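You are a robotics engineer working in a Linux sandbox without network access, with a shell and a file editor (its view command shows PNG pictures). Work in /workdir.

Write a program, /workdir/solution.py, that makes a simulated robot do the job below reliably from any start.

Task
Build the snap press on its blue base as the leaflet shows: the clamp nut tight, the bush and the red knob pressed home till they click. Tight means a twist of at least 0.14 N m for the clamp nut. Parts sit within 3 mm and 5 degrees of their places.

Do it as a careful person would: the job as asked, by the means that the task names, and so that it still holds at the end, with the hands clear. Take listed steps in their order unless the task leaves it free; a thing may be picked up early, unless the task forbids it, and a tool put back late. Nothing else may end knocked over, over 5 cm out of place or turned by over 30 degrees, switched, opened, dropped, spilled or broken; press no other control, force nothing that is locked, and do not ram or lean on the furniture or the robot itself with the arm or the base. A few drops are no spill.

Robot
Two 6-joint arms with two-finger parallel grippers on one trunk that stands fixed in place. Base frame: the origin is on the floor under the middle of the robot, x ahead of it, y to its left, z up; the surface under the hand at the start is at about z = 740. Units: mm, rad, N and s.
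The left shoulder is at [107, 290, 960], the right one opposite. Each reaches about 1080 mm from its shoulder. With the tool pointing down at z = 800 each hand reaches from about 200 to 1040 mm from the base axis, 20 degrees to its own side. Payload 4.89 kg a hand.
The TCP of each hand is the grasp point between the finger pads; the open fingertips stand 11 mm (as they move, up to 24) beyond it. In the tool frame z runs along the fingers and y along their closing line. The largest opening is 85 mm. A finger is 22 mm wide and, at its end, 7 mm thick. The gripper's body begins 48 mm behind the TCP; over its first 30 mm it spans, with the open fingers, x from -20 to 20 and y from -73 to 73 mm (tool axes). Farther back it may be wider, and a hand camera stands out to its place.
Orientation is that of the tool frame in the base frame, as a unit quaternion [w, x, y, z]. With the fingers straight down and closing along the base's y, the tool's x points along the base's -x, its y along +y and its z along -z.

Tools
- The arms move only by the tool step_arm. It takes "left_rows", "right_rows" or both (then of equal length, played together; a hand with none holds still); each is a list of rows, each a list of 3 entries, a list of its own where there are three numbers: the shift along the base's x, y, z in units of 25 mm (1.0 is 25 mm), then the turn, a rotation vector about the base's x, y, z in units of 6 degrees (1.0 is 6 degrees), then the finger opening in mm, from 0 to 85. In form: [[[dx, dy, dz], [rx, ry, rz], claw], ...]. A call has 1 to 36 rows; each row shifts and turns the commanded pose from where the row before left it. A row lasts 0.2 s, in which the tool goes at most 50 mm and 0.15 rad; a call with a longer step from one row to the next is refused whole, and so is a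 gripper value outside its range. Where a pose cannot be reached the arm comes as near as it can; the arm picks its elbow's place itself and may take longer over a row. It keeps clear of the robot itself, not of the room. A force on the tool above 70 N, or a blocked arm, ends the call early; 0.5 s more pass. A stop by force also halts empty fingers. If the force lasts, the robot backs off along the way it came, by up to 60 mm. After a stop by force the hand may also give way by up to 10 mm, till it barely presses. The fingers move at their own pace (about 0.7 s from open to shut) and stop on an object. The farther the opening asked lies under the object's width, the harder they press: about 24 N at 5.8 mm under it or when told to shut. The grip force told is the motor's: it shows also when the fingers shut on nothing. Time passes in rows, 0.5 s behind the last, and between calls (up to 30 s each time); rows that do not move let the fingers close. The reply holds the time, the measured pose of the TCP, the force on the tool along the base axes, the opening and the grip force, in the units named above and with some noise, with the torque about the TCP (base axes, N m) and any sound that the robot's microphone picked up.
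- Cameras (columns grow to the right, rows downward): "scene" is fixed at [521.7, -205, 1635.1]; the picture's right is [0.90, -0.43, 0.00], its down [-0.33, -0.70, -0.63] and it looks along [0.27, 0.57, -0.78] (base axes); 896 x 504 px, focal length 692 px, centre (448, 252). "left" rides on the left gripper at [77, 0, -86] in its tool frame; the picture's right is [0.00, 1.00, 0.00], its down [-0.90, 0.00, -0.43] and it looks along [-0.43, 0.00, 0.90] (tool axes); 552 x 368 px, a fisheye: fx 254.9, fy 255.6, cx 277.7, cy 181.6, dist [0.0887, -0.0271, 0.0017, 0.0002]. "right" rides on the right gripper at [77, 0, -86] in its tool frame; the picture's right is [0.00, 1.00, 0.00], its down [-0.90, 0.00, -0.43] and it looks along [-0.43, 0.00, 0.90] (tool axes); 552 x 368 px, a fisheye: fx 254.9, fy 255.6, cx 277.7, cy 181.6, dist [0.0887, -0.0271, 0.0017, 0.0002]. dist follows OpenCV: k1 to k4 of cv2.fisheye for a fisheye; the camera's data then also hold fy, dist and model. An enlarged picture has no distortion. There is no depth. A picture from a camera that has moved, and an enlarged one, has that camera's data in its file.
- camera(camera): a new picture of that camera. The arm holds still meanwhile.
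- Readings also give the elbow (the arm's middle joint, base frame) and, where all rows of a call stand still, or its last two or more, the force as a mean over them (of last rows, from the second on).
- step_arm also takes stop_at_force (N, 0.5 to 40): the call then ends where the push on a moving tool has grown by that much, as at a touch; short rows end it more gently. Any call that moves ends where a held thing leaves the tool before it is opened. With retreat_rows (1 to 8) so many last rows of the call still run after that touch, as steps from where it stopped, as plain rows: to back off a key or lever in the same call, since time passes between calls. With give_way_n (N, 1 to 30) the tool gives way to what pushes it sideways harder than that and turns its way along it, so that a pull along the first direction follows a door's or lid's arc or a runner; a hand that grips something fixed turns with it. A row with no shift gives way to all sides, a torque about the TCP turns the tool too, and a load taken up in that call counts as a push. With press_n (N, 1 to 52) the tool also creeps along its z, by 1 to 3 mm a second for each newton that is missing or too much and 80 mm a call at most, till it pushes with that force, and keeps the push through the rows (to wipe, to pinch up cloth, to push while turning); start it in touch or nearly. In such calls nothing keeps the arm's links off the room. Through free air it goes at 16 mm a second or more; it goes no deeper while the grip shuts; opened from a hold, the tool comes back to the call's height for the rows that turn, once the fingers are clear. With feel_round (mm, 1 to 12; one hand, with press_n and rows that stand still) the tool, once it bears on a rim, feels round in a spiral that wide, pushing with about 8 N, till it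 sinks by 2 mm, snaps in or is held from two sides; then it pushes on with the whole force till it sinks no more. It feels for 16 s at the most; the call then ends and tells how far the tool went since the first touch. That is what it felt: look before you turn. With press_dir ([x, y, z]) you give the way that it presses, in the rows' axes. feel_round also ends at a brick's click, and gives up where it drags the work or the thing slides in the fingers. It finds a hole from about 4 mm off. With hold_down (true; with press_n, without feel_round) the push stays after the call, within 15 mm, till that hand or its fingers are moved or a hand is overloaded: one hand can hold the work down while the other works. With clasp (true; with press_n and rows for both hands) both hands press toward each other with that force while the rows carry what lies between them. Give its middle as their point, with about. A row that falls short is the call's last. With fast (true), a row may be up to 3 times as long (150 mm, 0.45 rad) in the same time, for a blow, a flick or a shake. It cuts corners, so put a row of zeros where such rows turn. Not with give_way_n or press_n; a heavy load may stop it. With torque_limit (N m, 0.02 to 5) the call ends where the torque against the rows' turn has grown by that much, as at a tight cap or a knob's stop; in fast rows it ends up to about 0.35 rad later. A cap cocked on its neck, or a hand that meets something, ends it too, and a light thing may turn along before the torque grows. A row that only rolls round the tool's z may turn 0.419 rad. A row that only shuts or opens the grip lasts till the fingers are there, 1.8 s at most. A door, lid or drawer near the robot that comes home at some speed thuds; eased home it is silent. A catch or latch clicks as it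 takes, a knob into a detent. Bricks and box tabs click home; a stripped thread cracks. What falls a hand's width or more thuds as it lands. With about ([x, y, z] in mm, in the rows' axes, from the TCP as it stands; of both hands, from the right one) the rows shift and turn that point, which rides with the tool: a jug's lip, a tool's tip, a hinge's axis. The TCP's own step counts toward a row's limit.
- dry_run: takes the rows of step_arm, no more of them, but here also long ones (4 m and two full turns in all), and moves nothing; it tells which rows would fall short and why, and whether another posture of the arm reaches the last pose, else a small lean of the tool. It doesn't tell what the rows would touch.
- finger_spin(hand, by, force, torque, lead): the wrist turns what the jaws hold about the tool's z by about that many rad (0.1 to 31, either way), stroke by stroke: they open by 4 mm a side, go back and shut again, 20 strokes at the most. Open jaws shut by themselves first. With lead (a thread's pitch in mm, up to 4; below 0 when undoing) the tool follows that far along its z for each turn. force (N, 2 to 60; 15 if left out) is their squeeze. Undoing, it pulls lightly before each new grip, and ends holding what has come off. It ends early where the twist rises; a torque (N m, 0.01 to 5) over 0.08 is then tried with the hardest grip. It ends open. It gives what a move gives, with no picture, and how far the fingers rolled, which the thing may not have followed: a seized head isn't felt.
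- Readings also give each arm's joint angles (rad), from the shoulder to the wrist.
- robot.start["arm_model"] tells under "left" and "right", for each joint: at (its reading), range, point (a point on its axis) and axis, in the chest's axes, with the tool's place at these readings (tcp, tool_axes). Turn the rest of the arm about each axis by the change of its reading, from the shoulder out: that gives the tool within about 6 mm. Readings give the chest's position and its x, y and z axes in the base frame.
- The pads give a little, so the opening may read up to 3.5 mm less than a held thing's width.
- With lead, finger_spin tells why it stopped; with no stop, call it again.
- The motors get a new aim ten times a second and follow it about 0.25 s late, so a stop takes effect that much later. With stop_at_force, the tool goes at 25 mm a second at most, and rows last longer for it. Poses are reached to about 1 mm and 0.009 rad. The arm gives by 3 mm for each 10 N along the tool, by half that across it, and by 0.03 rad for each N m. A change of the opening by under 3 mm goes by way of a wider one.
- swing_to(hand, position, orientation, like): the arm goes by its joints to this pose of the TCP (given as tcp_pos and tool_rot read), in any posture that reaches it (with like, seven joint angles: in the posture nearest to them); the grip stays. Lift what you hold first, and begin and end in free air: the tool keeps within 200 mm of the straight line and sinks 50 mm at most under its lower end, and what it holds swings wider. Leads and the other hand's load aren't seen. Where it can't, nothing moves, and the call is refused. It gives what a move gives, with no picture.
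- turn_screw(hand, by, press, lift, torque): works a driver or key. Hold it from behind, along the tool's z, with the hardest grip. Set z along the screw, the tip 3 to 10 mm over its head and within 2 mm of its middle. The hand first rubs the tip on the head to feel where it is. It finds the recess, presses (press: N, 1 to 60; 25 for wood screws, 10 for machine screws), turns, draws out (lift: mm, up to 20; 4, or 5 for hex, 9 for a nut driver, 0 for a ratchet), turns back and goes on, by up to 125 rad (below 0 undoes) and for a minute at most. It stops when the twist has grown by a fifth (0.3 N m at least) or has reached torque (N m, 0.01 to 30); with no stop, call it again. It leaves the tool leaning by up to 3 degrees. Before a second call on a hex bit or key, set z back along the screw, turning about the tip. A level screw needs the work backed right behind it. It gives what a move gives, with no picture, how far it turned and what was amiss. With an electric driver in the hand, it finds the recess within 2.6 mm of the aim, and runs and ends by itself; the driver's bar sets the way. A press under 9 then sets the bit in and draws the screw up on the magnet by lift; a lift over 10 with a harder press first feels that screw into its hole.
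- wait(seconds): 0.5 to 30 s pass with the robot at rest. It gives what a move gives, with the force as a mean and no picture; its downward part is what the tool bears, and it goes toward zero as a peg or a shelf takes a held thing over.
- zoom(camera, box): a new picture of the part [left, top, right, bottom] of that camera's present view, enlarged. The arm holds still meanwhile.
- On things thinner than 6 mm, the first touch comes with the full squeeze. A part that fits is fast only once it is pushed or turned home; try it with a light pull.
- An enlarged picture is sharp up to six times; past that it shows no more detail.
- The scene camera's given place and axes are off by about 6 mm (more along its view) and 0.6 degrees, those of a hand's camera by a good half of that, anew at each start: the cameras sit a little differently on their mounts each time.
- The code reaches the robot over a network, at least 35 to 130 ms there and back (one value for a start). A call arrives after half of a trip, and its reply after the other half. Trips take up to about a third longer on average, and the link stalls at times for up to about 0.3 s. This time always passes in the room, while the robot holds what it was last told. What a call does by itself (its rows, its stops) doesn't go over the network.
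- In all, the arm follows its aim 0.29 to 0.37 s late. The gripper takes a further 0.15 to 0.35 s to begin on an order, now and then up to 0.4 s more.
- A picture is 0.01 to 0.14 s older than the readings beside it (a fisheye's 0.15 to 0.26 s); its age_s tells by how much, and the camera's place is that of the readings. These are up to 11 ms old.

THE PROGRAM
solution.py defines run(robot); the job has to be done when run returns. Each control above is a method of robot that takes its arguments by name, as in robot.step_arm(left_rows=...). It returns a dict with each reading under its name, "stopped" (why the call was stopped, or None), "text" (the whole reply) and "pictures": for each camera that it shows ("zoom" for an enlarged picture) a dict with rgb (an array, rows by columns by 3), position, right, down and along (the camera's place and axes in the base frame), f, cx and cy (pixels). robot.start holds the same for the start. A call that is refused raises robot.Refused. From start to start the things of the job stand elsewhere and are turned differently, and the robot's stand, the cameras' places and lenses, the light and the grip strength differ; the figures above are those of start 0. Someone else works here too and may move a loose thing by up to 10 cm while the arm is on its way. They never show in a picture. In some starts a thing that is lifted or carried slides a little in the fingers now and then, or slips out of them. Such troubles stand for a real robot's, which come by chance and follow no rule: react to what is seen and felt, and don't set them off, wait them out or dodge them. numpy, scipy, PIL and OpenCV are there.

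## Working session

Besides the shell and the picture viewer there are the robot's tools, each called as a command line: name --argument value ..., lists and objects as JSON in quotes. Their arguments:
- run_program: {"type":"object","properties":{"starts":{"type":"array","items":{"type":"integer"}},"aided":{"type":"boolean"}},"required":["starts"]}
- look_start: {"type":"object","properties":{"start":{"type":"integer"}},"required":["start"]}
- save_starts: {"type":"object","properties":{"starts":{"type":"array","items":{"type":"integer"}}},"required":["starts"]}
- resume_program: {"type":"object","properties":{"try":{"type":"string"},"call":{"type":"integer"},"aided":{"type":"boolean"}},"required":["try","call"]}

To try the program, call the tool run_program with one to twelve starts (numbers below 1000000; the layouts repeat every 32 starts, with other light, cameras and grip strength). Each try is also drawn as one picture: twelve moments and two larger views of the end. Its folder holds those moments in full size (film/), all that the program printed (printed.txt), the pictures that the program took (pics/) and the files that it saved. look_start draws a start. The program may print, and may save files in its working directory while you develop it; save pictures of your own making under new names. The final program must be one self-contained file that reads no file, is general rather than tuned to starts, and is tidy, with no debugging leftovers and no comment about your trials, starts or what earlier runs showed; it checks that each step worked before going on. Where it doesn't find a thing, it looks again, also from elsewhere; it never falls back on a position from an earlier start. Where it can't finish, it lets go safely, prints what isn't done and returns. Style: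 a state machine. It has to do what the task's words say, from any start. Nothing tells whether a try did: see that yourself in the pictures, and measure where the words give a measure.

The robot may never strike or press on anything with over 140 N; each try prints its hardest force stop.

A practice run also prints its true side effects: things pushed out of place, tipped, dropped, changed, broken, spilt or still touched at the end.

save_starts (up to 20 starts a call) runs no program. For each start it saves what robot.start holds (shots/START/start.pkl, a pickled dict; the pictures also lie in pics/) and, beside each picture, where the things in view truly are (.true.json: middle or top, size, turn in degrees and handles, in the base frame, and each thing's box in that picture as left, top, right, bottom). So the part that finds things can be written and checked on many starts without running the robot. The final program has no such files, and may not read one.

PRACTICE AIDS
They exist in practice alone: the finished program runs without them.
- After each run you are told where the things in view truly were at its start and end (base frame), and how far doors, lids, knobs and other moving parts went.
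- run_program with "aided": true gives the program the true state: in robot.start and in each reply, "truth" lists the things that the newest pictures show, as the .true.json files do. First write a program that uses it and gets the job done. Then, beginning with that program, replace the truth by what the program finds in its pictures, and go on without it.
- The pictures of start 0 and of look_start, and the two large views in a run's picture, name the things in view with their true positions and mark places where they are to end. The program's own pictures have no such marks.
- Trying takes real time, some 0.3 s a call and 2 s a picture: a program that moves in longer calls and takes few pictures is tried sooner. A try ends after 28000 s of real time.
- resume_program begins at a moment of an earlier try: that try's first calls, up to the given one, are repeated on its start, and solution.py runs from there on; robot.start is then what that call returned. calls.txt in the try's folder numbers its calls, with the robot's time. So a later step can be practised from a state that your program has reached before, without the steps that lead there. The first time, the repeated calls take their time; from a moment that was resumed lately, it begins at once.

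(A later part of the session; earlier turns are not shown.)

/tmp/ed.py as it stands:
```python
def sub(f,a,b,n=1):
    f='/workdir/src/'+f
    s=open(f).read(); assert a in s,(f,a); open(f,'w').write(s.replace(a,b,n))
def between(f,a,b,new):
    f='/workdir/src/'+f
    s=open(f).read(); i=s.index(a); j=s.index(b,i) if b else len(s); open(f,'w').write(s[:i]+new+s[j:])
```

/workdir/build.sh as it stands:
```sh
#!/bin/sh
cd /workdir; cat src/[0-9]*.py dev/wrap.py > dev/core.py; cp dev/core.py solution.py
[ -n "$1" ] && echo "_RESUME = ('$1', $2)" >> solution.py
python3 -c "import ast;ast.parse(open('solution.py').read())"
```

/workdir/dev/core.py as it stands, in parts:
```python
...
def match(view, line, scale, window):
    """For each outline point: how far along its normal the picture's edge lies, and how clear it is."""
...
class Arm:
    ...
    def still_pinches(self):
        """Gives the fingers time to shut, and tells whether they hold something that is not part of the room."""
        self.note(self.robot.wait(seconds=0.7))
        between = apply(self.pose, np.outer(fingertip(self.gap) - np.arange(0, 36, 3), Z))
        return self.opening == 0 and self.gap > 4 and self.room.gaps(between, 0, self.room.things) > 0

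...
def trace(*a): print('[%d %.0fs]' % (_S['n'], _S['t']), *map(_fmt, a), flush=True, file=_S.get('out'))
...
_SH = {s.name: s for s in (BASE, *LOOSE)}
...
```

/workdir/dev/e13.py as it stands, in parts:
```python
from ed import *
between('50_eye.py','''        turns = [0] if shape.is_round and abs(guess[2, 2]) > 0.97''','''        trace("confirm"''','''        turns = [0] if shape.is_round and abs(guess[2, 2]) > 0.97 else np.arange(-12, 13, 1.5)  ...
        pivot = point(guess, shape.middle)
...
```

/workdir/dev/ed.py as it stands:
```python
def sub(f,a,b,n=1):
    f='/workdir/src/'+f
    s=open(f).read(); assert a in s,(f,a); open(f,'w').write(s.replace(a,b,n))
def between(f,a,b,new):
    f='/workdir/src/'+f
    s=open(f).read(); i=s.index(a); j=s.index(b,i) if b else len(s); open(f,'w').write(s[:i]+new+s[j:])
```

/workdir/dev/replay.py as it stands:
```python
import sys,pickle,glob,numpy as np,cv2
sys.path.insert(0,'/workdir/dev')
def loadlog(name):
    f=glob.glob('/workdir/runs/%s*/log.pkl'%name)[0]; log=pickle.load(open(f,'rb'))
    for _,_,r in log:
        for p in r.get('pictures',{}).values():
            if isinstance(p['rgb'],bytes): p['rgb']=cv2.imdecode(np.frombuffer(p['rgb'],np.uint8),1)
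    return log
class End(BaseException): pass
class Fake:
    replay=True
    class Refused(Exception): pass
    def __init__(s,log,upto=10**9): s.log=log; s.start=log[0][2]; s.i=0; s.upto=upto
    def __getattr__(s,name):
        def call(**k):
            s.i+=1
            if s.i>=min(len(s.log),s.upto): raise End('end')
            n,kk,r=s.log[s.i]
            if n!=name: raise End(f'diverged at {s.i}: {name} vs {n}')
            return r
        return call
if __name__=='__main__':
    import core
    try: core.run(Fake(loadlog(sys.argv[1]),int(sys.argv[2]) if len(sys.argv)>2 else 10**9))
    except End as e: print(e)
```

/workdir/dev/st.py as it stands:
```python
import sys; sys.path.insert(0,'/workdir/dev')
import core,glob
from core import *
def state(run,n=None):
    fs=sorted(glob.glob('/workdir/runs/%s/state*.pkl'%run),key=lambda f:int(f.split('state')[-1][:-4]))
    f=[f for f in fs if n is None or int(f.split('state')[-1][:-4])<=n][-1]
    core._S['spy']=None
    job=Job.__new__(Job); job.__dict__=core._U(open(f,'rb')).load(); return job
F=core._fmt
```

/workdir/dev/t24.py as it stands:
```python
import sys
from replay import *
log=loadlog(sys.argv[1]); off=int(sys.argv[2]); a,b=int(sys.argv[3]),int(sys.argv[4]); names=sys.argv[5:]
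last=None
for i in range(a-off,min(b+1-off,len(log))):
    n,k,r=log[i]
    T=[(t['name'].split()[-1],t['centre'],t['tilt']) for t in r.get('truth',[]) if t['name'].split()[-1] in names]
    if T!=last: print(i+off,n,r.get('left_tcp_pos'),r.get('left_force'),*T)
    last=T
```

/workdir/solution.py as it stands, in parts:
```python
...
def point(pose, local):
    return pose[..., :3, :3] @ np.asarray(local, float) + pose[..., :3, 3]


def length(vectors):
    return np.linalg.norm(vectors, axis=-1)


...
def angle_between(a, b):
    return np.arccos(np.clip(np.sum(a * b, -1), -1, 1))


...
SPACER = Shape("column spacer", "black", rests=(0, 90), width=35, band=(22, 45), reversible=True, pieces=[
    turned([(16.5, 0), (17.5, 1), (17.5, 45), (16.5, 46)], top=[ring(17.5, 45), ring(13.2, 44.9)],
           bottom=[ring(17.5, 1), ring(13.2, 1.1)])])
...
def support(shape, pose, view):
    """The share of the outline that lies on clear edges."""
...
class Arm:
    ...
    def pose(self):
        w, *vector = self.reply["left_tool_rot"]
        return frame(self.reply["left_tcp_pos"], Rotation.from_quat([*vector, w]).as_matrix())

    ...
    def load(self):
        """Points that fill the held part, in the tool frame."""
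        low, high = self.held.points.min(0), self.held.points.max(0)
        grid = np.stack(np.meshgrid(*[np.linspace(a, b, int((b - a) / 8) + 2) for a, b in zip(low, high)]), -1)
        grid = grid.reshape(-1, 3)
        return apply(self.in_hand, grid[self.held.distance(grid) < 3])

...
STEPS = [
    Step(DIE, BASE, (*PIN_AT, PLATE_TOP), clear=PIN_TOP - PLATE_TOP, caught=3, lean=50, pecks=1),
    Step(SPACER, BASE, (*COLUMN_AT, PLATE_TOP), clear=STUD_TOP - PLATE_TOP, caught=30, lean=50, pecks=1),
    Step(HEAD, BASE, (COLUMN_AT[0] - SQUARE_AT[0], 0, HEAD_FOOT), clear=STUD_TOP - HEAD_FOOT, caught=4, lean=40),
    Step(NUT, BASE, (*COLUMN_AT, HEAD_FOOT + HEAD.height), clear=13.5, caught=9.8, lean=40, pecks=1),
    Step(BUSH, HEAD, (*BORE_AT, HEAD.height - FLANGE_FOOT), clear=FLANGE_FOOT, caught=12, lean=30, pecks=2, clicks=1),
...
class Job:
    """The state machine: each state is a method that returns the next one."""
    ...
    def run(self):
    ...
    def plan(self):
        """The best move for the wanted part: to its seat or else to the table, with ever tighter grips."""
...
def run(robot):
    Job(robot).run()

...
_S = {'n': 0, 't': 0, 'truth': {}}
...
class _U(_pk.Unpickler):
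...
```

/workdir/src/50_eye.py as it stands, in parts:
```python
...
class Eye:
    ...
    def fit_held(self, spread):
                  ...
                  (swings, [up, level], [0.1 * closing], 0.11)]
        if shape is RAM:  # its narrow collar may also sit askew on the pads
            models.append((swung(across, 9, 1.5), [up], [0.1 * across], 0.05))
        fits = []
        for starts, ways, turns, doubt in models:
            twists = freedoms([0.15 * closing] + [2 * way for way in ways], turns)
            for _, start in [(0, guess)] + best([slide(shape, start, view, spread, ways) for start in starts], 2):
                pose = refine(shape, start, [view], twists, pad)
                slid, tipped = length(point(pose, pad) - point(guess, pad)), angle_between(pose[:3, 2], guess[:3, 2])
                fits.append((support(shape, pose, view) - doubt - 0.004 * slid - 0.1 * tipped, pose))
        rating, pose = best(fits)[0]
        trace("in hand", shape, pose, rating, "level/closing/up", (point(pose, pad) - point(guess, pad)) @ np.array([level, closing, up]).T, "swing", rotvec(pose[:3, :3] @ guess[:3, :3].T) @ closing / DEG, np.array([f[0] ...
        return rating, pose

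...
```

View /tmp/a.png

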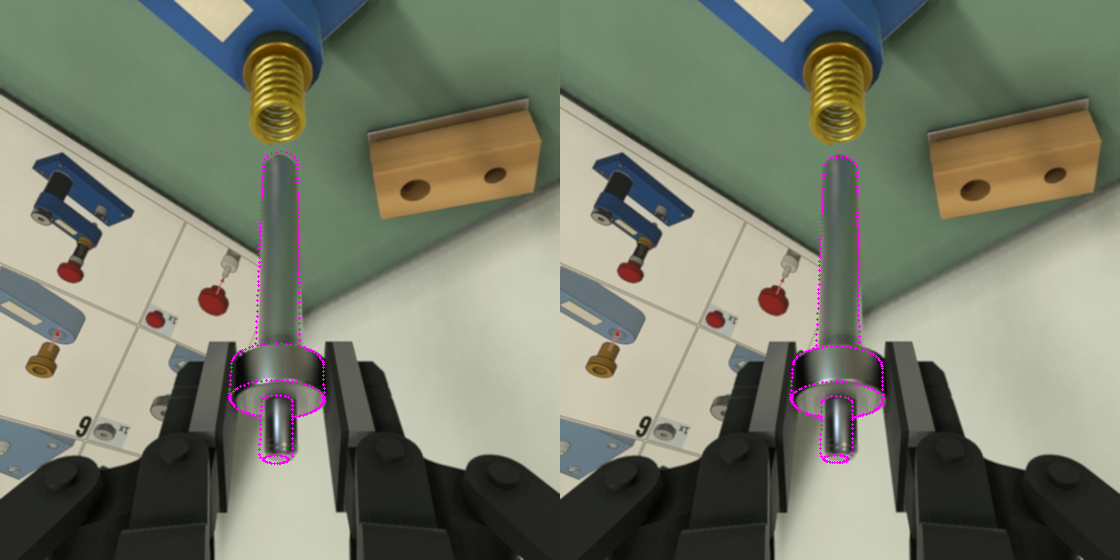

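```bash
cd /workdir/dev; python3 - <<'EOF'
from ed import *
sub('50_eye.py','''                slid, tipped = length(point(pose, pad) - point(guess, pad)), angle_between(pose[:3, 2], guess[:3, 2])
                fits.append((support(shape, pose, view) - doubt - 0.004 * slid - 0.1 * tipped, pose))
''','''                slid, tipped = point(pose, pad) - point(guess, pad), angle_between(pose[:3, 2], guess[:3, 2])
                change = 0.004 * length(slid) + 0.02 * min(abs(slid @ level), 5) + 0.1 * tipped
                fits.append((support(shape, pose, view) - doubt - change, pose))
''')
EOF
cd ..; ./build.sh 038_start64 81; cat >> solution.py <<'EOF'
def _run(robot):
    _S['spy'] = robot
    job = Job.__new__(Job); job.__dict__ = _U(open('/workdir/runs/%s/state%d.pkl' % _RESUME, 'rb')).load(); _S['n'] = 109; _S['job'] = job
    job.wanted = SPACER; job.move = job.plan(); arm = job.arm
    arm.held, arm.in_hand, arm.width, arm.opening, arm.reply = SPACER, job.move.in_hand, 35, 0, robot.start
    arm.command = arm.pose; job.on_press = True; del job.room.things[SPACER]
    job.park_right_arm = job.recover
    del STEPS[3:]
    job.run()
EOF
```

```text
(no output)
```

resume_program --try "038_start64" --call 109 --aided true

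```text
start 64: the program ran to its end; ended at 353 s after 95 calls; force stops 0; side effects: none; picture: runs/040_start64/film.png
truly, at the start (base frame, mm): lower die middle [730.0, 384.0, 748.0], turned -28.0 degrees; column spacer middle [912.0, 224.0, 763.0], turned -171.0 degrees; press head middle [957.0, 95.0, 753.0], turned -86.0 degrees; return spring middle [810.0, 91.0, 755.0], turned -15.0 degrees; press ram middle [807.0, 522.0, 795.0], turned -119.0 degrees; clamp nut middle [680.0, 203.0, 748.0], turned -131.0 degrees; guide bush middle [851.0, 209.0, 754.0], turned -54.0 degrees; palm knob middle [612.0, 199.0, 755.0], turned 105.0 degrees; ram block middle [828.0, 510.0, 757.0], turned -29.0 degrees
truly, at the end (base frame, mm): lower die middle [827.0, 347.0, 764.0], turned -28.0 degrees; column spacer middle [827.0, 262.0, 779.0], turned 161.0 degrees; press head middle [827.0, 305.0, 815.0], turned -90.0 degrees; return spring middle [810.0, 91.0, 755.0], turned -15.0 degrees; press ram middle [807.0, 522.0, 795.0], turned -119.0 degrees; clamp nut middle [680.0, 203.0, 748.0], turned -131.0 degrees; guide bush middle [851.0, 209.0, 754.0], turned -54.0 degrees; palm knob middle [612.0, 199.0, 755.0], turned 105.0 degrees; form neck middle [772.0, 32.0, 759.0], turned -90.0 degrees; ram block middle [828.0, 510.0, 757.0], turned -29.0 degrees
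the press is built
real 204 cpu 34
```

```bash
cd /workdir; head -14 runs/040_start64/trace.txt | cut -c1-200; grep -h "== \|SETBACK" runs/040_start64/trace.txt | tail -22 | tr '\n' ';'; echo; awk -F'[][ ]' '$2>=262 && $2<=296' runs/039_start64/trace.txt | cut -c1-220;  cd dev; python3 t24.py 039_start64 81 262 296 bush head| cut -c1-200
```

```text
[109 0s] plan column spacer 14.00 False pick <912.7 224.8 786.0 t180.0 y-165> goal <827.2 262.0 756.8 t0.0 y0> True place <827.2 262.0 802.0 t180.0 y-180>
[109 0s] == recover column spacer
[111 186s] in hand column spacer <828.1 262.1 852.7 t0.6 y0> 0.78 level/closing/up [0.   0.08 0.03] swing 1.64 [0.73 0.73 0.78 0.78 0.77 0.74 0.73 0.7 ]
[111 186s] == set_down column spacer
[113 189s] in hand column spacer <708.1 306.6 766.2 t0.2 y-0> 0.83 level/closing/up [-0.    0.02  0.04] swing 0.00 [0.83 0.83 0.78 0.78 0.76 0.74 0.74 0.37]
[115 193s]     step_arm [706.6, 307.0, 785.3] F [0.0, -0.1, 1.0] gap 34.40 ['stopped in row 11 (left hand): TOUCH']
[120 198s] identify black [716.25 307.27 752.81] 889.09 column spacer <706.2 307.3 740.8 t0.0 y-0> 0.55
[120 198s] == choose column spacer
[120 198s] == approach column spacer
[120 198s] plan column spacer 14.00 False pick <706.3 307.3 786.0 t180.0 y180> goal <827.2 262.0 756.8 t0.0 y0> True place <827.2 262.0 802.0 t180.0 y-180>
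[122 209s] confirm column spacer <706.0 307.4 740.7 t0.0 y-0> 0.88 [-0.25  0.14 -0.07]
[123 209s] plan column spacer 14.00 False pick <706.0 307.5 785.9 t180.0 y180> goal <827.2 262.0 756.8 t0.0 y0> True place <827.2 262.0 802.0 t180.0 y-180>
[123 209s] == pick column spacer
[133 231s] == fit column spacer
[109 0s] == recover column spacer;[111 186s] == set_down column spacer;[120 198s] == choose column spacer;[120 198s] == approach column spacer;[123 209s] == pick column spacer;[133 231s] == fit column spacer;[146 253s] == check column spacer;[150 260s] == accept column spacer;[150 260s] == choose column spacer;[150 260s] == approach press head;[153 264s] == pick press head;[164 281s] == set_down press head;[173 295s] == choose press head;[173 295s] == approach press head;[176 300s] == pick press head;[188 318s] == fit press head;[197 340s] == check press head;[201 347s] == accept press head;[201 347s] == choose press head;[201 347s] == withdraw press head;
[263 618s] == fit guide bush
[265 622s] in hand guide bush <826.7 349.1 847.2 t1.5 y1> 0.83 level/closing/up [ 0.    0.06 -0.75] swing 0.00 [0.83 0.83 0.8  0.77 0.76 0.73 0.71 0.61]
[269 627s]     step_arm [825.9, 349.1, 870.3] F [-0.3, 0.3, 0.8] gap 27.50 ['stopped in row 6 (left hand): TOUCH']
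[269 627s] lowered 19.58 [-0.39  0.61 -0.01]
[271 628s] in hand guide bush <825.7 346.3 832.2 t1.5 y0> 0.82 level/closing/up [-0.    0.03 -0.16] swing 0.00 [0.82 0.82 0.77 0.77 0.76 0.72 0.47 0.72]
[274 632s]     step_arm [826.3, 348.4, 869.4] F [0.8, 0.6, -0.8] gap 27.50 ['stopped in row 6 (left hand): TOUCH']
[274 632s] lowered 18.53 [ 0.09 -0.04  0.  ]
[276 633s] in hand guide bush <825.5 347.1 832.1 t3.5 y0> 0.77 level/closing/up [-0.    0.02  0.18] swing 3.21 [0.69 0.69 0.77 0.77 0.77 0.72 0.72 0.72]
[279 638s]     step_arm [825.6, 348.2, 869.1] F [1.1, 0.0, 1.2] gap 27.50 ['stopped in row 6 (left hand): TOUCH']
[279 638s] lowered 18.46 [ 0.37 -0.12  0.  ]
[280 647s]     step_arm [828.3, 349.1, 864.2] F [1.5, 1.0, 2.3] gap 26.60 ['the left tool went since the first touch: [2.9, 0.9, -4.8]', 'stopped in row 2 (left hand): it sank and bears again, or is held from two sides']
[280 647s] felt 13.58 [ 3.4   1.19 13.58]
[282 648s] in hand guide bush <823.7 349.3 832.6 t16.2 y0> 0.66 level/closing/up [-0.   -0.01  4.53] swing 16.53 [0.45 0.47 0.37 0.66 0.64 0.32 0.62 0.62]
[284 650s] in hand guide bush <823.7 349.1 835.8 t16.2 y0> 0.75 level/closing/up [ 0.   -0.03 -0.01] swing 0.00 [0.75 0.75 0.7  0.7  0.69 0.66 0.57 0.66]
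[287 654s]     step_arm [821.4, 349.1, 867.5] F [-0.1, 0.1, 1.2] gap 26.60 ['stopped in row 4 (left hand): TOUCH']
[287 654s] lowered 22.59 [ 1.01  1.06 -0.02]
[288 669s]     step_arm [815.1, 348.5, 857.5] F [-1.2, -0.1, 1.6] gap 26.60 ['the left tool went since the first touch: [-5.4, -0.5, -9.8]', 'stopped in row 2 (left hand): it sank and bears again, or is held from two sid
[288 669s] felt 12.62 [-5.24  0.25 12.62]
[290 670s] in hand guide bush <827.9 347.6 827.6 t14.3 y1> 0.71 level/closing/up [-0.    0.01  0.77] swing -13.60 [0.41 0.38 0.46 0.71 0.71 0.42 0.61 0.64]
[293 675s]     step_arm [824.4, 348.0, 851.3] F [-0.7, -0.5, 1.2] gap 26.60 ['stopped in row 9 (left hand): TOUCH']
[293 675s] lowered 6.06 [-0.17 -0.74  0.02]
[295 678s] == check guide bush
262 step_arm [850.7, 209.9, 785.5] [0.0, 0.8, 0.3] ('head', [827.0, 305.0, 815.0], 1) ('bush', [851.0, 210.0, 755.0], 0)
263 step_arm [851.9, 209.1, 815.2] [0.4, -0.2, -1.3] ('head', [827.0, 305.0, 815.0], 1) ('bush', [852.0, 209.0, 784.0], 0)
264 step_arm [826.1, 350.2, 892.5] [0.0, 0.3, -0.6] ('head', [827.0, 305.0, 815.0], 1) ('bush', [827.0, 349.0, 861.0], 1)
266 step_arm [826.6, 348.6, 879.6] [0.0, 0.8, 0.8] ('head', [827.0, 305.0, 815.0], 1) ('bush', [827.0, 348.0, 849.0], 1)
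267 step_arm [825.6, 349.0, 876.1] [0.1, 1.0, -0.9] ('head', [827.0, 305.0, 815.0], 1) ('bush', [826.0, 348.0, 845.0], 1)
268 step_arm [825.6, 349.0, 875.0] [0.4, -0.9, -0.2] ('head', [827.0, 305.0, 815.0], 1) ('bush', [826.0, 348.0, 844.0], 1)
269 step_arm [825.9, 349.1, 870.3] [-0.3, 0.3, 0.8] ('head', [827.0, 305.0, 814.0], 1) ('bush', [826.0, 348.0, 839.0], 1)
270 step_arm [825.1, 347.4, 877.7] [-0.4, 0.0, 0.0] ('head', [827.0, 305.0, 814.0], 1) ('bush', [825.0, 347.0, 847.0], 1)
272 step_arm [825.0, 347.3, 875.6] [1.2, 0.4, -0.4] ('head', [827.0, 305.0, 814.0], 1) ('bush', [825.0, 347.0, 845.0], 1)
273 step_arm [825.7, 348.3, 874.4] [-0.1, -0.4, -0.4] ('head', [827.0, 305.0, 814.0], 1) ('bush', [826.0, 348.0, 843.0], 1)
274 step_arm [826.3, 348.4, 869.4] [0.8, 0.6, -0.8] ('head', [827.0, 305.0, 815.0], 1) ('bush', [826.0, 348.0, 839.0], 5)
275 step_arm [826.3, 348.2, 877.4] [-0.4, 0.8, -0.6] ('head', [827.0, 305.0, 815.0], 1) ('bush', [826.0, 347.0, 847.0], 4)
277 step_arm [824.9, 348.8, 875.4] [0.3, 0.5, -0.7] ('head', [827.0, 305.0, 815.0], 1) ('bush', [826.0, 348.0, 845.0], 2)
278 step_arm [825.0, 348.7, 874.2] [-1.1, 0.0, -1.0] ('head', [827.0, 305.0, 815.0], 1) ('bush', [826.0, 348.0, 843.0], 2)
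279 step_arm [825.6, 348.2, 869.1] [1.1, 0.0, 1.2] ('head', [827.0, 305.0, 814.0], 1) ('bush', [826.0, 348.0, 839.0], 4)
280 step_arm [828.3, 349.1, 864.2] [1.5, 1.0, 2.3] ('head', [827.0, 305.0, 814.0], 1) ('bush', [829.0, 348.0, 836.0], 16)
281 step_arm [828.7, 350.1, 872.3] [-0.2, -0.4, -0.7] ('head', [827.0, 305.0, 815.0], 1) ('bush', [829.0, 349.0, 845.0], 16)
283 step_arm [828.7, 350.0, 875.6] [0.4, 0.1, -0.3] ('head', [827.0, 305.0, 815.0], 1) ('bush', [829.0, 349.0, 848.0], 16)
285 step_arm [821.2, 348.5, 869.8] [-0.3, -0.5, -0.4] ('head', [827.0, 305.0, 815.0], 1) ('bush', [829.0, 348.0, 843.0], 2)
287 step_arm [821.4, 349.1, 867.5] [-0.1, 0.1, 1.2] ('head', [827.0, 305.0, 814.0], 1) ('bush', [830.0, 349.0, 841.0], 2)
288 step_arm [815.1, 348.5, 857.5] [-1.2, -0.1, 1.6] ('head', [827.0, 305.0, 814.0], 1) ('bush', [825.0, 348.0, 833.0], 14)
289 step_arm [815.4, 348.6, 865.6] [-0.2, 0.5, -1.0] ('head', [827.0, 305.0, 815.0], 1) ('bush', [825.0, 348.0, 841.0], 14)
291 step_arm [824.0, 347.9, 863.0] [0.8, -0.2, -1.7] ('head', [827.0, 305.0, 815.0], 1) ('bush', [828.0, 347.0, 836.0], 1)
292 step_arm [824.7, 347.5, 861.6] [-1.2, 0.4, -0.6] ('head', [827.0, 305.0, 815.0], 1) ('bush', [828.0, 347.0, 835.0], 1)
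293 step_arm [824.4, 348.0, 851.3] [-0.7, -0.5, 1.2] ('head', [827.0, 305.0, 814.0], 1) ('bush', [828.0, 347.0, 825.0], 1)
294 step_arm [824.3, 348.0, 851.2] [-0.3, -0.1, -0.1] ('head', [827.0, 305.0, 814.0], 1) ('bush', [827.0, 347.0, 823.0], 1)
```

```bash
cd /workdir; ./build.sh; cd dev; cat > t25.py <<'EOF'
from st import *
from replay import loadlog
import re
for f in sorted(glob.glob('/workdir/runs/0[23]*/trace.txt')):
    t=open(f).read()
    for m in re.finditer(r'\[(\d+) \S+ == follow_slip (.*)',t):
        run=f.split('/')[-2]; n=int(m[1]); first=int(re.match(r'\[(\d+)',t)[1])
        try: job=state(run,n)
        except Exception as e: print(run,'no state'); continue
        log=loadlog(run); r=log[n-first][2]
        class R:
            def wait(s,seconds): return r
        arm=job.arm; arm.robot=R(); arm.opening=0; job.room.things.pop(core._SH[m[2]],None)
        print(run,n,m[2],r['left_finger_gap'],r['left_tcp_pos'],arm.still_pinches())
EOF
python3 t25.py
```

```text
030_start33 201 guide bush 15.6 [727.4, 149.8, 791.8] True
031_start38 334 press ram 7.7 [608.1, 524.5, 885.1] True
038_start64 110 column spacer 18.1 [827.6, 262.1, 833.7] False
```

```bash
cd /workdir; ./build.sh; tail -1 solution.py
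```

```text
            _pk.dump(spy.log, open('log.pkl', 'wb'))
```

run_program --starts '[81,82,83,84,85,96,97,98,99,100,101,102]' --aided true

```text
start 81: the program ran to its end; ended at 873 s after 395 calls; force stops 0; side effects: none; picture: runs/041_start81/film.png
truly, at the start (base frame, mm): lower die middle [685.0, 226.0, 748.0], turned 14.0 degrees; column spacer middle [806.0, 293.0, 763.0], turned 27.0 degrees; press head middle [768.0, 438.0, 753.0], turned -113.0 degrees; return spring middle [700.0, 539.0, 755.0], turned -103.0 degrees; press ram middle [590.0, 508.0, 795.0], turned -106.0 degrees; clamp nut middle [769.0, 207.0, 748.0], turned -154.0 degrees; guide bush middle [655.0, 593.0, 754.0], turned 53.0 degrees; palm knob middle [465.0, 339.0, 755.0], turned 134.0 degrees; form slice middle [568.0, -3.0, 750.0], turned -97.0 degrees; form slice middle [567.0, -123.0, 750.0], turned -91.0 degrees; form neck middle [622.0, 82.0, 759.0], turned -90.0 degrees; ram block middle [614.0, 501.0, 757.0], turned -16.0 degrees; form slice middle [672.0, -3.0, 750.0], turned -90.0 degrees; column collar middle [557.0, -218.0, 745.0], turned -90.0 degrees; form slice middle [678.0, -123.0, 750.0], turned -84.0 degrees
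truly, at the end (base frame, mm): lower die middle [677.0, 397.0, 764.0], turned -1.0 degrees; column spacer middle [678.0, 312.0, 779.0], turned 104.0 degrees; press head middle [677.0, 355.0, 814.0], turned -90.0 degrees; return spring middle [676.0, 396.0, 851.0], turned -57.0 degrees; press ram middle [677.0, 397.0, 839.0], turned -119.0 degrees; clamp nut middle [677.0, 312.0, 836.0], turned 133.0 degrees; guide bush middle [677.0, 397.0, 821.0], turned -11.0 degrees; palm knob middle [677.0, 398.0, 891.0], turned -151.0 degrees; form neck middle [622.0, 82.0, 759.0], turned -90.0 degrees; ram block middle [614.0, 501.0, 757.0], turned -16.0 degrees; column collar middle [557.0, -218.0, 745.0], turned -90.0 degrees; form slice middle [568.0, -3.0, 750.0], turned -97.0 degrees; neck disc middle [732.0, 82.0, 744.0], turned -90.0 degrees; form slice middle [567.0, -123.0, 750.0], turned -91.0 degrees
setback: the fingers missed the clamp nut
setback: the return spring is not on its seat
setback: the press ram left the fingers
the press is built
real 1111 cpu 135

start 82: the program ran to its end; ended at 780 s after 331 calls; force stops 0; side effects: none; picture: runs/041_start82/film.png
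truly, at the start (base frame, mm): lower die middle [663.0, 424.0, 748.0], turned 62.0 degrees; column spacer middle [523.0, 91.0, 763.0], turned -127.0 degrees; press head middle [531.0, 507.0, 753.0], turned -103.0 degrees; return spring middle [514.0, 363.0, 755.0], turned -143.0 degrees; press ram middle [632.0, 511.0, 795.0], turned -102.0 degrees; clamp nut middle [469.0, 221.0, 748.0], turned 29.0 degrees; guide bush middle [684.0, 340.0, 753.0], turned -63.0 degrees; palm knob middle [431.0, 378.0, 755.0], turned -11.0 degrees; form neck middle [572.0, 32.0, 759.0], turned -90.0 degrees; form slice middle [519.0, -53.0, 750.0], turned -97.0 degrees; form slice middle [622.0, -53.0, 750.0], turned -90.0 degrees; neck disc middle [682.0, 32.0, 744.0], turned -90.0 degrees; form slice middle [736.0, -53.0, 750.0], turned -83.0 degrees; form slice middle [518.0, -173.0, 750.0], turned -91.0 degrees; form slice middle [629.0, -173.0, 750.0], turned -84.0 degrees; form slice middle [735.0, -173.0, 750.0], turned -92.0 degrees
truly, at the end (base frame, mm): lower die middle [627.0, 347.0, 764.0], turned 32.0 degrees; column spacer middle [627.0, 262.0, 779.0], turned -37.0 degrees; press head middle [627.0, 305.0, 814.0], turned -90.0 degrees; return spring middle [627.0, 348.0, 851.0], turned -114.0 degrees; press ram middle [627.0, 347.0, 839.0], turned -146.0 degrees; clamp nut middle [627.0, 262.0, 836.0], turned 18.0 degrees; guide bush middle [627.0, 347.0, 821.0], turned -15.0 degrees; palm knob middle [627.0, 349.0, 891.0], turned 4.0 degrees; column collar middle [507.0, -268.0, 745.0], turned -90.0 degrees; form slice middle [518.0, -173.0, 750.0], turned -91.0 degrees; form neck middle [572.0, 32.0, 759.0], turned -90.0 degrees; form foot middle [627.0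, -313.0, 762.0], turned -90.0 degrees; ram block middle [657.0, 505.0, 757.0], turned -12.0 degrees
the press is built
real 1021 cpu 103

start 83: the program ran to its end; ended at 801 s after 336 calls; force stops 0; side effects: none; picture: runs/041_start83/film.png
truly, at the start (base frame, mm): lower die middle [576.0, 362.0, 748.0], turned 173.0 degrees; column spacer middle [753.0, 201.0, 763.0], turned 12.0 degrees; press head middle [781.0, 303.0, 753.0], turned -92.0 degrees; return spring middle [616.0, 440.0, 755.0], turned -19.0 degrees; press ram middle [748.0, 497.0, 795.0], turned -123.0 degrees; clamp nut middle [536.0, 147.0, 748.0], turned -35.0 degrees; guide bush middle [681.0, 380.0, 770.0], turned 85.0 degrees; palm knob middle [561.0, 298.0, 755.0], turned -109.0 degrees; form neck middle [622.0, 32.0, 759.0], turned -90.0 degrees; form slice middle [568.0, -53.0, 750.0], turned -97.0 degrees; form slice middle [672.0, -53.0, 750.0], turned -90.0 degrees; form slice middle [567.0, -173.0, 750.0], turned -91.0 degrees; neck disc middle [732.0, 32.0, 744.0], turned -90.0 degrees
truly, at the end (base frame, mm): lower die middle [677.0, 347.0, 764.0], turned 173.0 degrees; column spacer middle [677.0, 263.0, 779.0], turned 86.0 degrees; press head middle [677.0, 305.0, 814.0], turned -90.0 degrees; return spring middle [677.0, 348.0, 851.0], turned 41.0 degrees; press ram middle [677.0, 347.0, 839.0], turned -152.0 degrees; clamp nut middle [677.0, 262.0, 836.0], turned -35.0 degrees; guide bush middle [677.0, 347.0, 821.0], turned 105.0 degrees; palm knob middle [678.0, 348.0, 891.0], turned -78.0 degrees; column collar middle [557.0, -268.0, 745.0], turned -90.0 degrees; form neck middle [622.0, 32.0, 759.0], turned -90.0 degrees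; form slice middle [567.0, -173.0, 750.0], turned -91.0 degrees
the press is built
real 1035 cpu 111

start 84: the program ran to its end; ended at 809 s after 353 calls; force stops 0; side effects: none; picture: runs/041_start84/film.png
truly, at the start (base frame, mm): lower die middle [632.0, 265.0, 748.0], turned -91.0 degrees; column spacer middle [478.0, 337.0, 763.0], turned -154.0 degrees; press head middle [829.0, 207.0, 753.0], turned -88.0 degrees; return spring middle [540.0, 242.0, 755.0], turned -14.0 degrees; press ram middle [785.0, 475.0, 795.0], turned -76.0 degrees; clamp nut middle [692.0, 470.0, 748.0], turned 70.0 degrees; guide bush middle [688.0, 378.0, 770.0], turned -14.0 degrees; palm knob middle [733.0, 136.0, 755.0], turned -24.0 degrees; form slice middle [618.0, -53.0, 750.0], turned -97.0 degrees; form neck middle [672.0, 32.0, 759.0], turned -90.0 degrees; form slice middle [617.0, -173.0, 750.0], turned -91.0 degrees; form slice middle [722.0, -53.0, 750.0], turned -90.0 degrees
truly, at the end (base frame, mm): lower die middle [727.0, 347.0, 764.0], turned -91.0 degrees; column spacer middle [727.0, 261.0, 779.0], turned -131.0 degrees; press head middle [727.0, 305.0, 814.0], turned -90.0 degrees; return spring middle [727.0, 349.0, 851.0], turned 31.0 degrees; press ram middle [727.0, 348.0, 839.0], turned 15.0 degrees; clamp nut middle [727.0, 262.0, 836.0], turned 10.0 degrees; guide bush middle [727.0, 347.0, 821.0], turned -15.0 degrees; palm knob middle [726.0, 349.0, 891.0], turned 36.0 degrees; form neck middle [672.0, 32.0, 759.0], turned -90.0 degrees; column collar middle [607.0, -268.0, 745.0], turned -90.0 degrees; ram block middle [810.0, 481.0, 757.0], turned 14.0 degrees; form slice middle [617.0, -173.0, 750.0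], turned -91.0 degrees
the press is built
real 1084 cpu 125

start 85: the program ran to its end; ended at 894 s after 397 calls; force stops 0; side effects: none; picture: runs/041_start85/film.png
truly, at the start (base frame, mm): lower die middle [751.0, 472.0, 748.0], turned -19.0 degrees; column spacer middle [465.0, 419.0, 763.0], turned -79.0 degrees; press head middle [726.0, 337.0, 753.0], turned 88.0 degrees; return spring middle [596.0, 128.0, 755.0], turned 150.0 degrees; press ram middle [611.0, 511.0, 795.0], turned -123.0 degrees; clamp nut middle [438.0, 183.0, 748.0], turned 103.0 degrees; guide bush middle [615.0, 439.0, 754.0], turned 105.0 degrees; palm knob middle [521.0, 281.0, 755.0], turned -31.0 degrees; form neck middle [572.0, 32.0, 759.0], turned -90.0 degrees; form slice middle [518.0, -53.0, 750.0], turned -97.0 degrees; form slice middle [622.0, -53.0, 750.0], turned -90.0 degrees; neck disc middle [682.0, 32.0, 744.0], turned -90.0 degrees; form slice middle [517.0, -173.0, 750.0], turned -91.0 degrees; form slice middle [628.0, -173.0, 750.0], turned -84.0 degrees; form slice middle [736.0, -53.0, 750.0], turned -83.0 degrees
truly, at the end (base frame, mm): lower die middle [627.0, 347.0, 764.0], turned -94.0 degrees; column spacer middle [628.0, 262.0, 779.0], turned -64.0 degrees; press head middle [627.0, 305.0, 814.0], turned -90.0 degrees; return spring middle [627.0, 347.0, 851.0], turned -136.0 degrees; press ram middle [627.0, 347.0, 839.0], turned -142.0 degrees; clamp nut middle [627.0, 262.0, 836.0], turned 118.0 degrees; guide bush middle [627.0, 347.0, 821.0], turned -153.0 degrees; palm knob middle [628.0, 348.0, 891.0], turned 14.0 degrees; column collar middle [507.0, -268.0, 745.0], turned -90.0 degrees; form slice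 middle [517.0, -173.0, 750.0], turned -91.0 degrees; form neck middle [572.0, 32.0, 759.0], turned -90.0 degrees; ram block middle [632.0, 498.0, 757.0], turned -33.0 degrees; form foot middle [627.0, -313.0, 762.0], turned -90.0 degrees
the press is built
real 1147 cpu 129

start 96: the program ran to its end; ended at 791 s after 343 calls; force stops 0; side effects: none; picture: runs/041_start96/film.png
truly, at the start (base frame, mm): lower die middle [730.0, 384.0, 748.0], turned -28.0 degrees; column spacer middle [912.0, 224.0, 763.0], turned -171.0 degrees; press head middle [957.0, 95.0, 753.0], turned -86.0 degrees; return spring middle [810.0, 91.0, 755.0], turned -15.0 degrees; press ram middle [807.0, 522.0, 795.0], turned -119.0 degrees; clamp nut middle [680.0, 203.0, 748.0], turned -131.0 degrees; guide bush middle [851.0, 209.0, 754.0], turned -54.0 degrees; palm knob middle [612.0, 199.0, 755.0], turned 105.0 degrees; form slice middle [718.0, -53.0, 750.0], turned -97.0 degrees; form neck middle [772.0, 32.0, 759.0], turned -90.0 degrees; form slice middle [717.0, -173.0, 750.0], turned -91.0 degrees; form slice middle [822.0, -53.0, 750.0], turned -90.0 degrees; column collar middle [707.0, -268.0, 745.0], turned -90.0 degrees; form slice middle [828.0, -173.0, 750.0], turned -84.0 degrees; neck disc middle [882.0, 32.0, 744.0], turned -90.0 degrees
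truly, at the end (base frame, mm): lower die middle [827.0, 347.0, 764.0], turned -28.0 degrees; column spacer middle [826.0, 262.0, 779.0], turned -137.0 degrees; press head middle [827.0, 305.0, 814.0], turned -90.0 degrees; return spring middle [828.0, 348.0, 851.0], turned -45.0 degrees; press ram middle [827.0, 348.0, 839.0], turned -180.0 degrees; clamp nut middle [827.0, 262.0, 836.0], turned -116.0 degrees; guide bush middle [827.0, 347.0, 821.0], turned -24.0 degrees; palm knob middle [827.0, 349.0, 891.0], turned 179.0 degrees; form neck middle [772.0, 32.0, 759.0], turned -90.0 degrees; ram block middle [828.0, 510.0, 757.0], turned -29.0 degrees
the press is built
real 1001 cpu 109

start 97: the program ran to its end; ended at 820 s after 354 calls; force stops 0; side effects: none; picture: runs/041_start97/film.png
truly, at the start (base frame, mm): lower die middle [483.0, 404.0, 748.0], turned 88.0 degrees; column spacer middle [523.0, 340.0, 763.0], turned 39.0 degrees; press head middle [512.0, 211.0, 753.0], turned -66.0 degrees; return spring middle [674.0, 544.0, 755.0], turned -174.0 degrees; press ram middle [734.0, 492.0, 795.0], turned -102.0 degrees; clamp nut middle [610.0, 194.0, 748.0], turned -128.0 degrees; guide bush middle [780.0, 240.0, 754.0], turned -132.0 degrees; palm knob middle [589.0, 417.0, 755.0], turned -20.0 degrees; form neck middle [622.0, 32.0, 759.0], turned -90.0 degrees; form slice middle [568.0, -53.0, 750.0], turned -97.0 degrees; form slice middle [672.0, -53.0, 750.0], turned -90.0 degrees; neck disc middle [732.0, 32.0, 744.0], turned -90.0 degrees; form slice middle [567.0, -173.0, 750.0], turned -91.0 degrees; form slice middle [678.0, -173.0, 750.0], turned -84.0 degrees
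truly, at the end (base frame, mm): lower die middle [677.0, 347.0, 764.0], turned 96.0 degrees; column spacer middle [677.0, 261.0, 779.0], turned -6.0 degrees; press head middle [677.0, 305.0, 814.0], turned -90.0 degrees; return spring middle [677.0, 348.0, 851.0], turned -98.0 degrees; press ram middle [677.0, 348.0, 839.0], turned -162.0 degrees; clamp nut middle [677.0, 262.0, 836.0], turned -140.0 degrees; guide bush middle [677.0, 347.0, 821.0], turned -87.0 degrees; palm knob middle [677.0, 349.0, 891.0], turned -5.0 degrees; column collar middle [557.0, -268.0, 745.0], turned -90.0 degrees; form neck middle [622.0, 32.0, 759.0], turned -90.0 degrees; form slice middle [567.0, -173.0, 750.0], turned -91.0 degrees; ram block middle [758.0, 487.0, 757.0], turned -12.0 degrees
setback: the fingers missed the lower die
setback: the lower die left the fingers
the press is built
real 1049 cpu 106

start 98: the program ran to its end; ended at 739 s after 309 calls; force stops 0; side effects: none; picture: runs/041_start98/film.png
truly, at the start (base frame, mm): lower die middle [624.0, 161.0, 748.0], turned 122.0 degrees; column spacer middle [898.0, 176.0, 763.0], turned -86.0 degrees; press head middle [597.0, 284.0, 753.0], turned 86.0 degrees; return spring middle [676.0, 409.0, 755.0], turned -165.0 degrees; press ram middle [812.0, 507.0, 795.0], turned -83.0 degrees; clamp nut middle [871.0, 365.0, 748.0], turned 138.0 degrees; guide bush middle [658.0, 540.0, 754.0], turned -166.0 degrees; palm knob middle [886.0, 275.0, 755.0], turned 38.0 degrees; form slice middle [668.0, -3.0, 750.0], turned -97.0 degrees; form neck middle [722.0, 82.0, 759.0], turned -90.0 degrees; form slice middle [668.0, -123.0, 750.0], turned -91.0 degrees
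truly, at the end (base frame, mm): lower die middle [777.0, 398.0, 764.0], turned 137.0 degrees; column spacer middle [777.0, 313.0, 779.0], turned -11.0 degrees; press head middle [777.0, 355.0, 814.0], turned -90.0 degrees; return spring middle [776.0, 398.0, 851.0], turned -90.0 degrees; press ram middle [777.0, 398.0, 839.0], turned 37.0 degrees; clamp nut middle [777.0, 312.0, 836.0], turned 138.0 degrees; guide bush middle [777.0, 397.0, 821.0], turned 164.0 degrees; palm knob middle [776.0, 399.0, 891.0], turned 114.0 degrees; form neck middle [722.0, 82.0, 759.0], turned -90.0 degrees; form slice middle [668.0, -3.0, 750.0], turned -97.0 degrees; neck disc middle [832.0, 82.0, 744.0], turned -90.0 degrees; ram block middle [837.0, 510.0, 757.0], turned 7.0 degrees
the press is built
real 966 cpu 98

start 99: the program ran to its end; ended at 785 s after 322 calls; force stops 0; side effects: none; picture: runs/041_start99/film.png
truly, at the start (base frame, mm): lower die middle [556.0, 281.0, 748.0], turned 104.0 degrees; column spacer middle [576.0, 417.0, 763.0], turned -43.0 degrees; press head middle [755.0, 191.0, 753.0], turned -106.0 degrees; return spring middle [618.0, 514.0, 755.0], turned -25.0 degrees; press ram middle [714.0, 517.0, 795.0], turned -62.0 degrees; clamp nut middle [522.0, 193.0, 748.0], turned -9.0 degrees; guide bush middle [626.0, 216.0, 754.0], turned 64.0 degrees; palm knob middle [510.0, 491.0, 755.0], turned 149.0 degrees; form slice middle [568.0, -3.0, 750.0], turned -97.0 degrees; form slice middle [567.0, -123.0, 750.0], turned -91.0 degrees; form neck middle [622.0, 82.0, 759.0], turned -90.0 degrees; form slice middle [672.0, -3.0, 750.0], turned -90.0 degrees; column collar middle [557.0, -218.0, 745.0], turned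 -90.0 degrees; form slice middle [678.0, -123.0, 750.0], turned -84.0 degrees
truly, at the end (base frame, mm): lower die middle [677.0, 397.0, 764.0], turned 90.0 degrees; column spacer middle [677.0, 312.0, 779.0], turned -28.0 degrees; press head middle [677.0, 355.0, 814.0], turned -90.0 degrees; return spring middle [677.0, 397.0, 851.0], turned -69.0 degrees; press ram middle [677.0, 398.0, 839.0], turned -16.0 degrees; clamp nut middle [677.0, 312.0, 836.0], turned -10.0 degrees; guide bush middle [677.0, 397.0, 821.0], turned 109.0 degrees; palm knob middle [676.0, 399.0, 891.0], turned 149.0 degrees; form neck middle [622.0, 82.0, 759.0], turned -90.0 degrees; column collar middle [557.0, -218.0, 745.0], turned -90.0 degrees; form slice middle [568.0, -3.0, 750.0], turned -97.0 degrees; neck disc middle [732.0, 82.0, 744.0], turned -90.0 degrees; form slice middle [567.0, -123.0, 750.0], turned -91.0 degrees
the press is built
real 1012 cpu 103

start 100: the program ran to its end; ended at 868 s after 379 calls; force stops 0; side effects: none; picture: runs/041_start100/film.png
truly, at the start (base frame, mm): lower die middle [630.0, 172.0, 748.0], turned -143.0 degrees; column spacer middle [504.0, 227.0, 763.0], turned 28.0 degrees; press head middle [394.0, 330.0, 753.0], turned 105.0 degrees; return spring middle [746.0, 360.0, 755.0], turned -30.0 degrees; press ram middle [644.0, 492.0, 795.0], turned -67.0 degrees; clamp nut middle [755.0, 192.0, 748.0], turned -127.0 degrees; guide bush middle [705.0, 427.0, 754.0], turned -69.0 degrees; palm knob middle [495.0, 100.0, 755.0], turned 36.0 degrees; form neck middle [572.0, 32.0, 759.0], turned -90.0 degrees; form slice middle [518.0, -53.0, 750.0], turned -97.0 degrees; form slice middle [622.0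, -53.0, 750.0], turned -90.0 degrees; form slice middle [517.0, -173.0, 750.0], turned -91.0 degrees; neck disc middle [682.0, 32.0, 744.0], turned -90.0 degrees; form slice middle [628.0, -173.0, 750.0], turned -84.0 degrees
truly, at the end (base frame, mm): lower die middle [627.0, 347.0, 764.0], turned -143.0 degrees; column spacer middle [628.0, 263.0, 779.0], turned 74.0 degrees; press head middle [627.0, 305.0, 814.0], turned -90.0 degrees; return spring middle [627.0, 348.0, 851.0], turned 16.0 degrees; press ram middle [627.0, 348.0, 839.0], turned 39.0 degrees; clamp nut middle [627.0, 262.0, 836.0], turned -111.0 degrees; guide bush middle [627.0, 347.0, 821.0], turned 45.0 degrees; palm knob middle [627.0, 349.0, 891.0], turned 96.0 degrees; column collar middle [507.0, -268.0, 745.0], turned -90.0 degrees; form slice middle [517.0, -173.0, 750.0], turned -91.0 degrees; form neck middle [572.0, 32.0, 759.0], turned -90.0 degrees; ram block middle [667.0, 502.0, 757.0], turned 23.0 degrees; form foot middle [627.0, -313.0, 762.0], turned -90.0 degrees
the press is built
real 1191 cpu 146

start 101: the program ran to its end; ended at 774 s after 350 calls; force stops 0; side effects: none; picture: runs/041_start101/film.png
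truly, at the start (base frame, mm): lower die middle [639.0, 474.0, 748.0], turned -163.0 degrees; column spacer middle [665.0, 288.0, 763.0], turned 2.0 degrees; press head middle [736.0, 412.0, 753.0], turned 175.0 degrees; return spring middle [779.0, 168.0, 755.0], turned 108.0 degrees; press ram middle [865.0, 449.0, 795.0], turned -82.0 degrees; clamp nut middle [643.0, 226.0, 748.0], turned -43.0 degrees; guide bush middle [798.0, 276.0, 770.0], turned 1.0 degrees; palm knob middle [782.0, 512.0, 755.0], turned -132.0 degrees; form slice middle [718.0, -53.0, 750.0], turned -97.0 degrees; form neck middle [772.0, 32.0, 759.0], turned -90.0 degrees; form slice middle [717.0, -173.0, 750.0], turned -91.0 degrees; form slice middle [822.0, -53.0, 750.0], turned -90.0 degrees; neck disc middle [882.0, 32.0, 744.0], turned -90.0 degrees; form slice middle [828.0, -173.0, 750.0], turned -84.0 degrees; column collar middle [707.0, -268.0, 745.0], turned -90.0 degrees
truly, at the end (base frame, mm): lower die middle [827.0, 347.0, 764.0], turned 137.0 degrees; column spacer middle [827.0, 263.0, 779.0], turned 77.0 degrees; press head middle [827.0, 305.0, 814.0], turned -90.0 degrees; return spring middle [826.0, 348.0, 851.0], turned 168.0 degrees; press ram middle [826.0, 348.0, 839.0], turned -67.0 degrees; clamp nut middle [827.0, 262.0, 836.0], turned -43.0 degrees; guide bush middle [827.0, 347.0, 821.0], turned 31.0 degrees; palm knob middle [826.0, 349.0, 891.0], turned 168.0 degrees; form neck middle [772.0, 32.0, 759.0], turned -90.0 degrees; ram block middle [890.0, 453.0, 757.0], turned 8.0 degrees
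the press is built
real 1004 cpu 108

start 102: the program ran to its end; ended at 739 s after 314 calls; force stops 0; side effects: none; picture: runs/041_start102/film.png
truly, at the start (base frame, mm): lower die middle [648.0, 237.0, 748.0], turned 148.0 degrees; column spacer middle [708.0, 158.0, 763.0], turned 112.0 degrees; press head middle [756.0, 255.0, 753.0], turned 31.0 degrees; return spring middle [456.0, 300.0, 755.0], turned -143.0 degrees; press ram middle [604.0, 529.0, 795.0], turned -55.0 degrees; clamp nut middle [565.0, 332.0, 748.0], turned -41.0 degrees; guide bush middle [581.0, 220.0, 754.0], turned -8.0 degrees; palm knob middle [745.0, 497.0, 755.0], turned 142.0 degrees; form slice middle [568.0, -3.0, 750.0], turned -97.0 degrees; form neck middle [622.0, 82.0, 759.0], turned -90.0 degrees; form slice middle [672.0, -3.0, 750.0], turned -90.0 degrees; form slice middle [567.0, -123.0, 750.0], turned -91.0 degrees; form slice middle [678.0, -123.0, 750.0], turned -84.0 degrees; neck disc middle [732.0, 82.0, 744.0], turned -90.0 degrees; ram block middle [624.0, 544.0, 757.0], turned 35.0 degrees; column collar middle [557.0, -218.0, 745.0], turned -90.0 degrees
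truly, at the end (base frame, mm): lower die middle [677.0, 397.0, 764.0], turned 133.0 degrees; column spacer middle [677.0, 312.0, 779.0], turned -173.0 degrees; press head middle [677.0, 355.0, 814.0], turned -90.0 degrees; return spring middle [678.0, 398.0, 851.0], turned -97.0 degrees; press ram middle [677.0, 398.0, 839.0], turned -69.0 degrees; clamp nut middle [677.0, 312.0, 836.0], turned -42.0 degrees; guide bush middle [677.0, 397.0, 821.0], turned 1.0 degrees; palm knob middle [677.0, 399.0, 891.0], turned -158.0 degrees; form neck middle [622.0, 82.0, 759.0], turned -90.0 degrees; column collar middle [557.0, -218.0, 745.0], turned -90.0 degrees; ram block middle [624.0, 544.0, 757.0], turned 35.0 degrees; form slice middle [568.0, -3.0, 750.0], turned -97.0 degrees; neck disc middle [732.0, 82.0, 744.0], turned -90.0 degrees; form slice middle [567.0, -123.0, 750.0], turned -91.0 degrees
the press is built
real 1011 cpu 113
```

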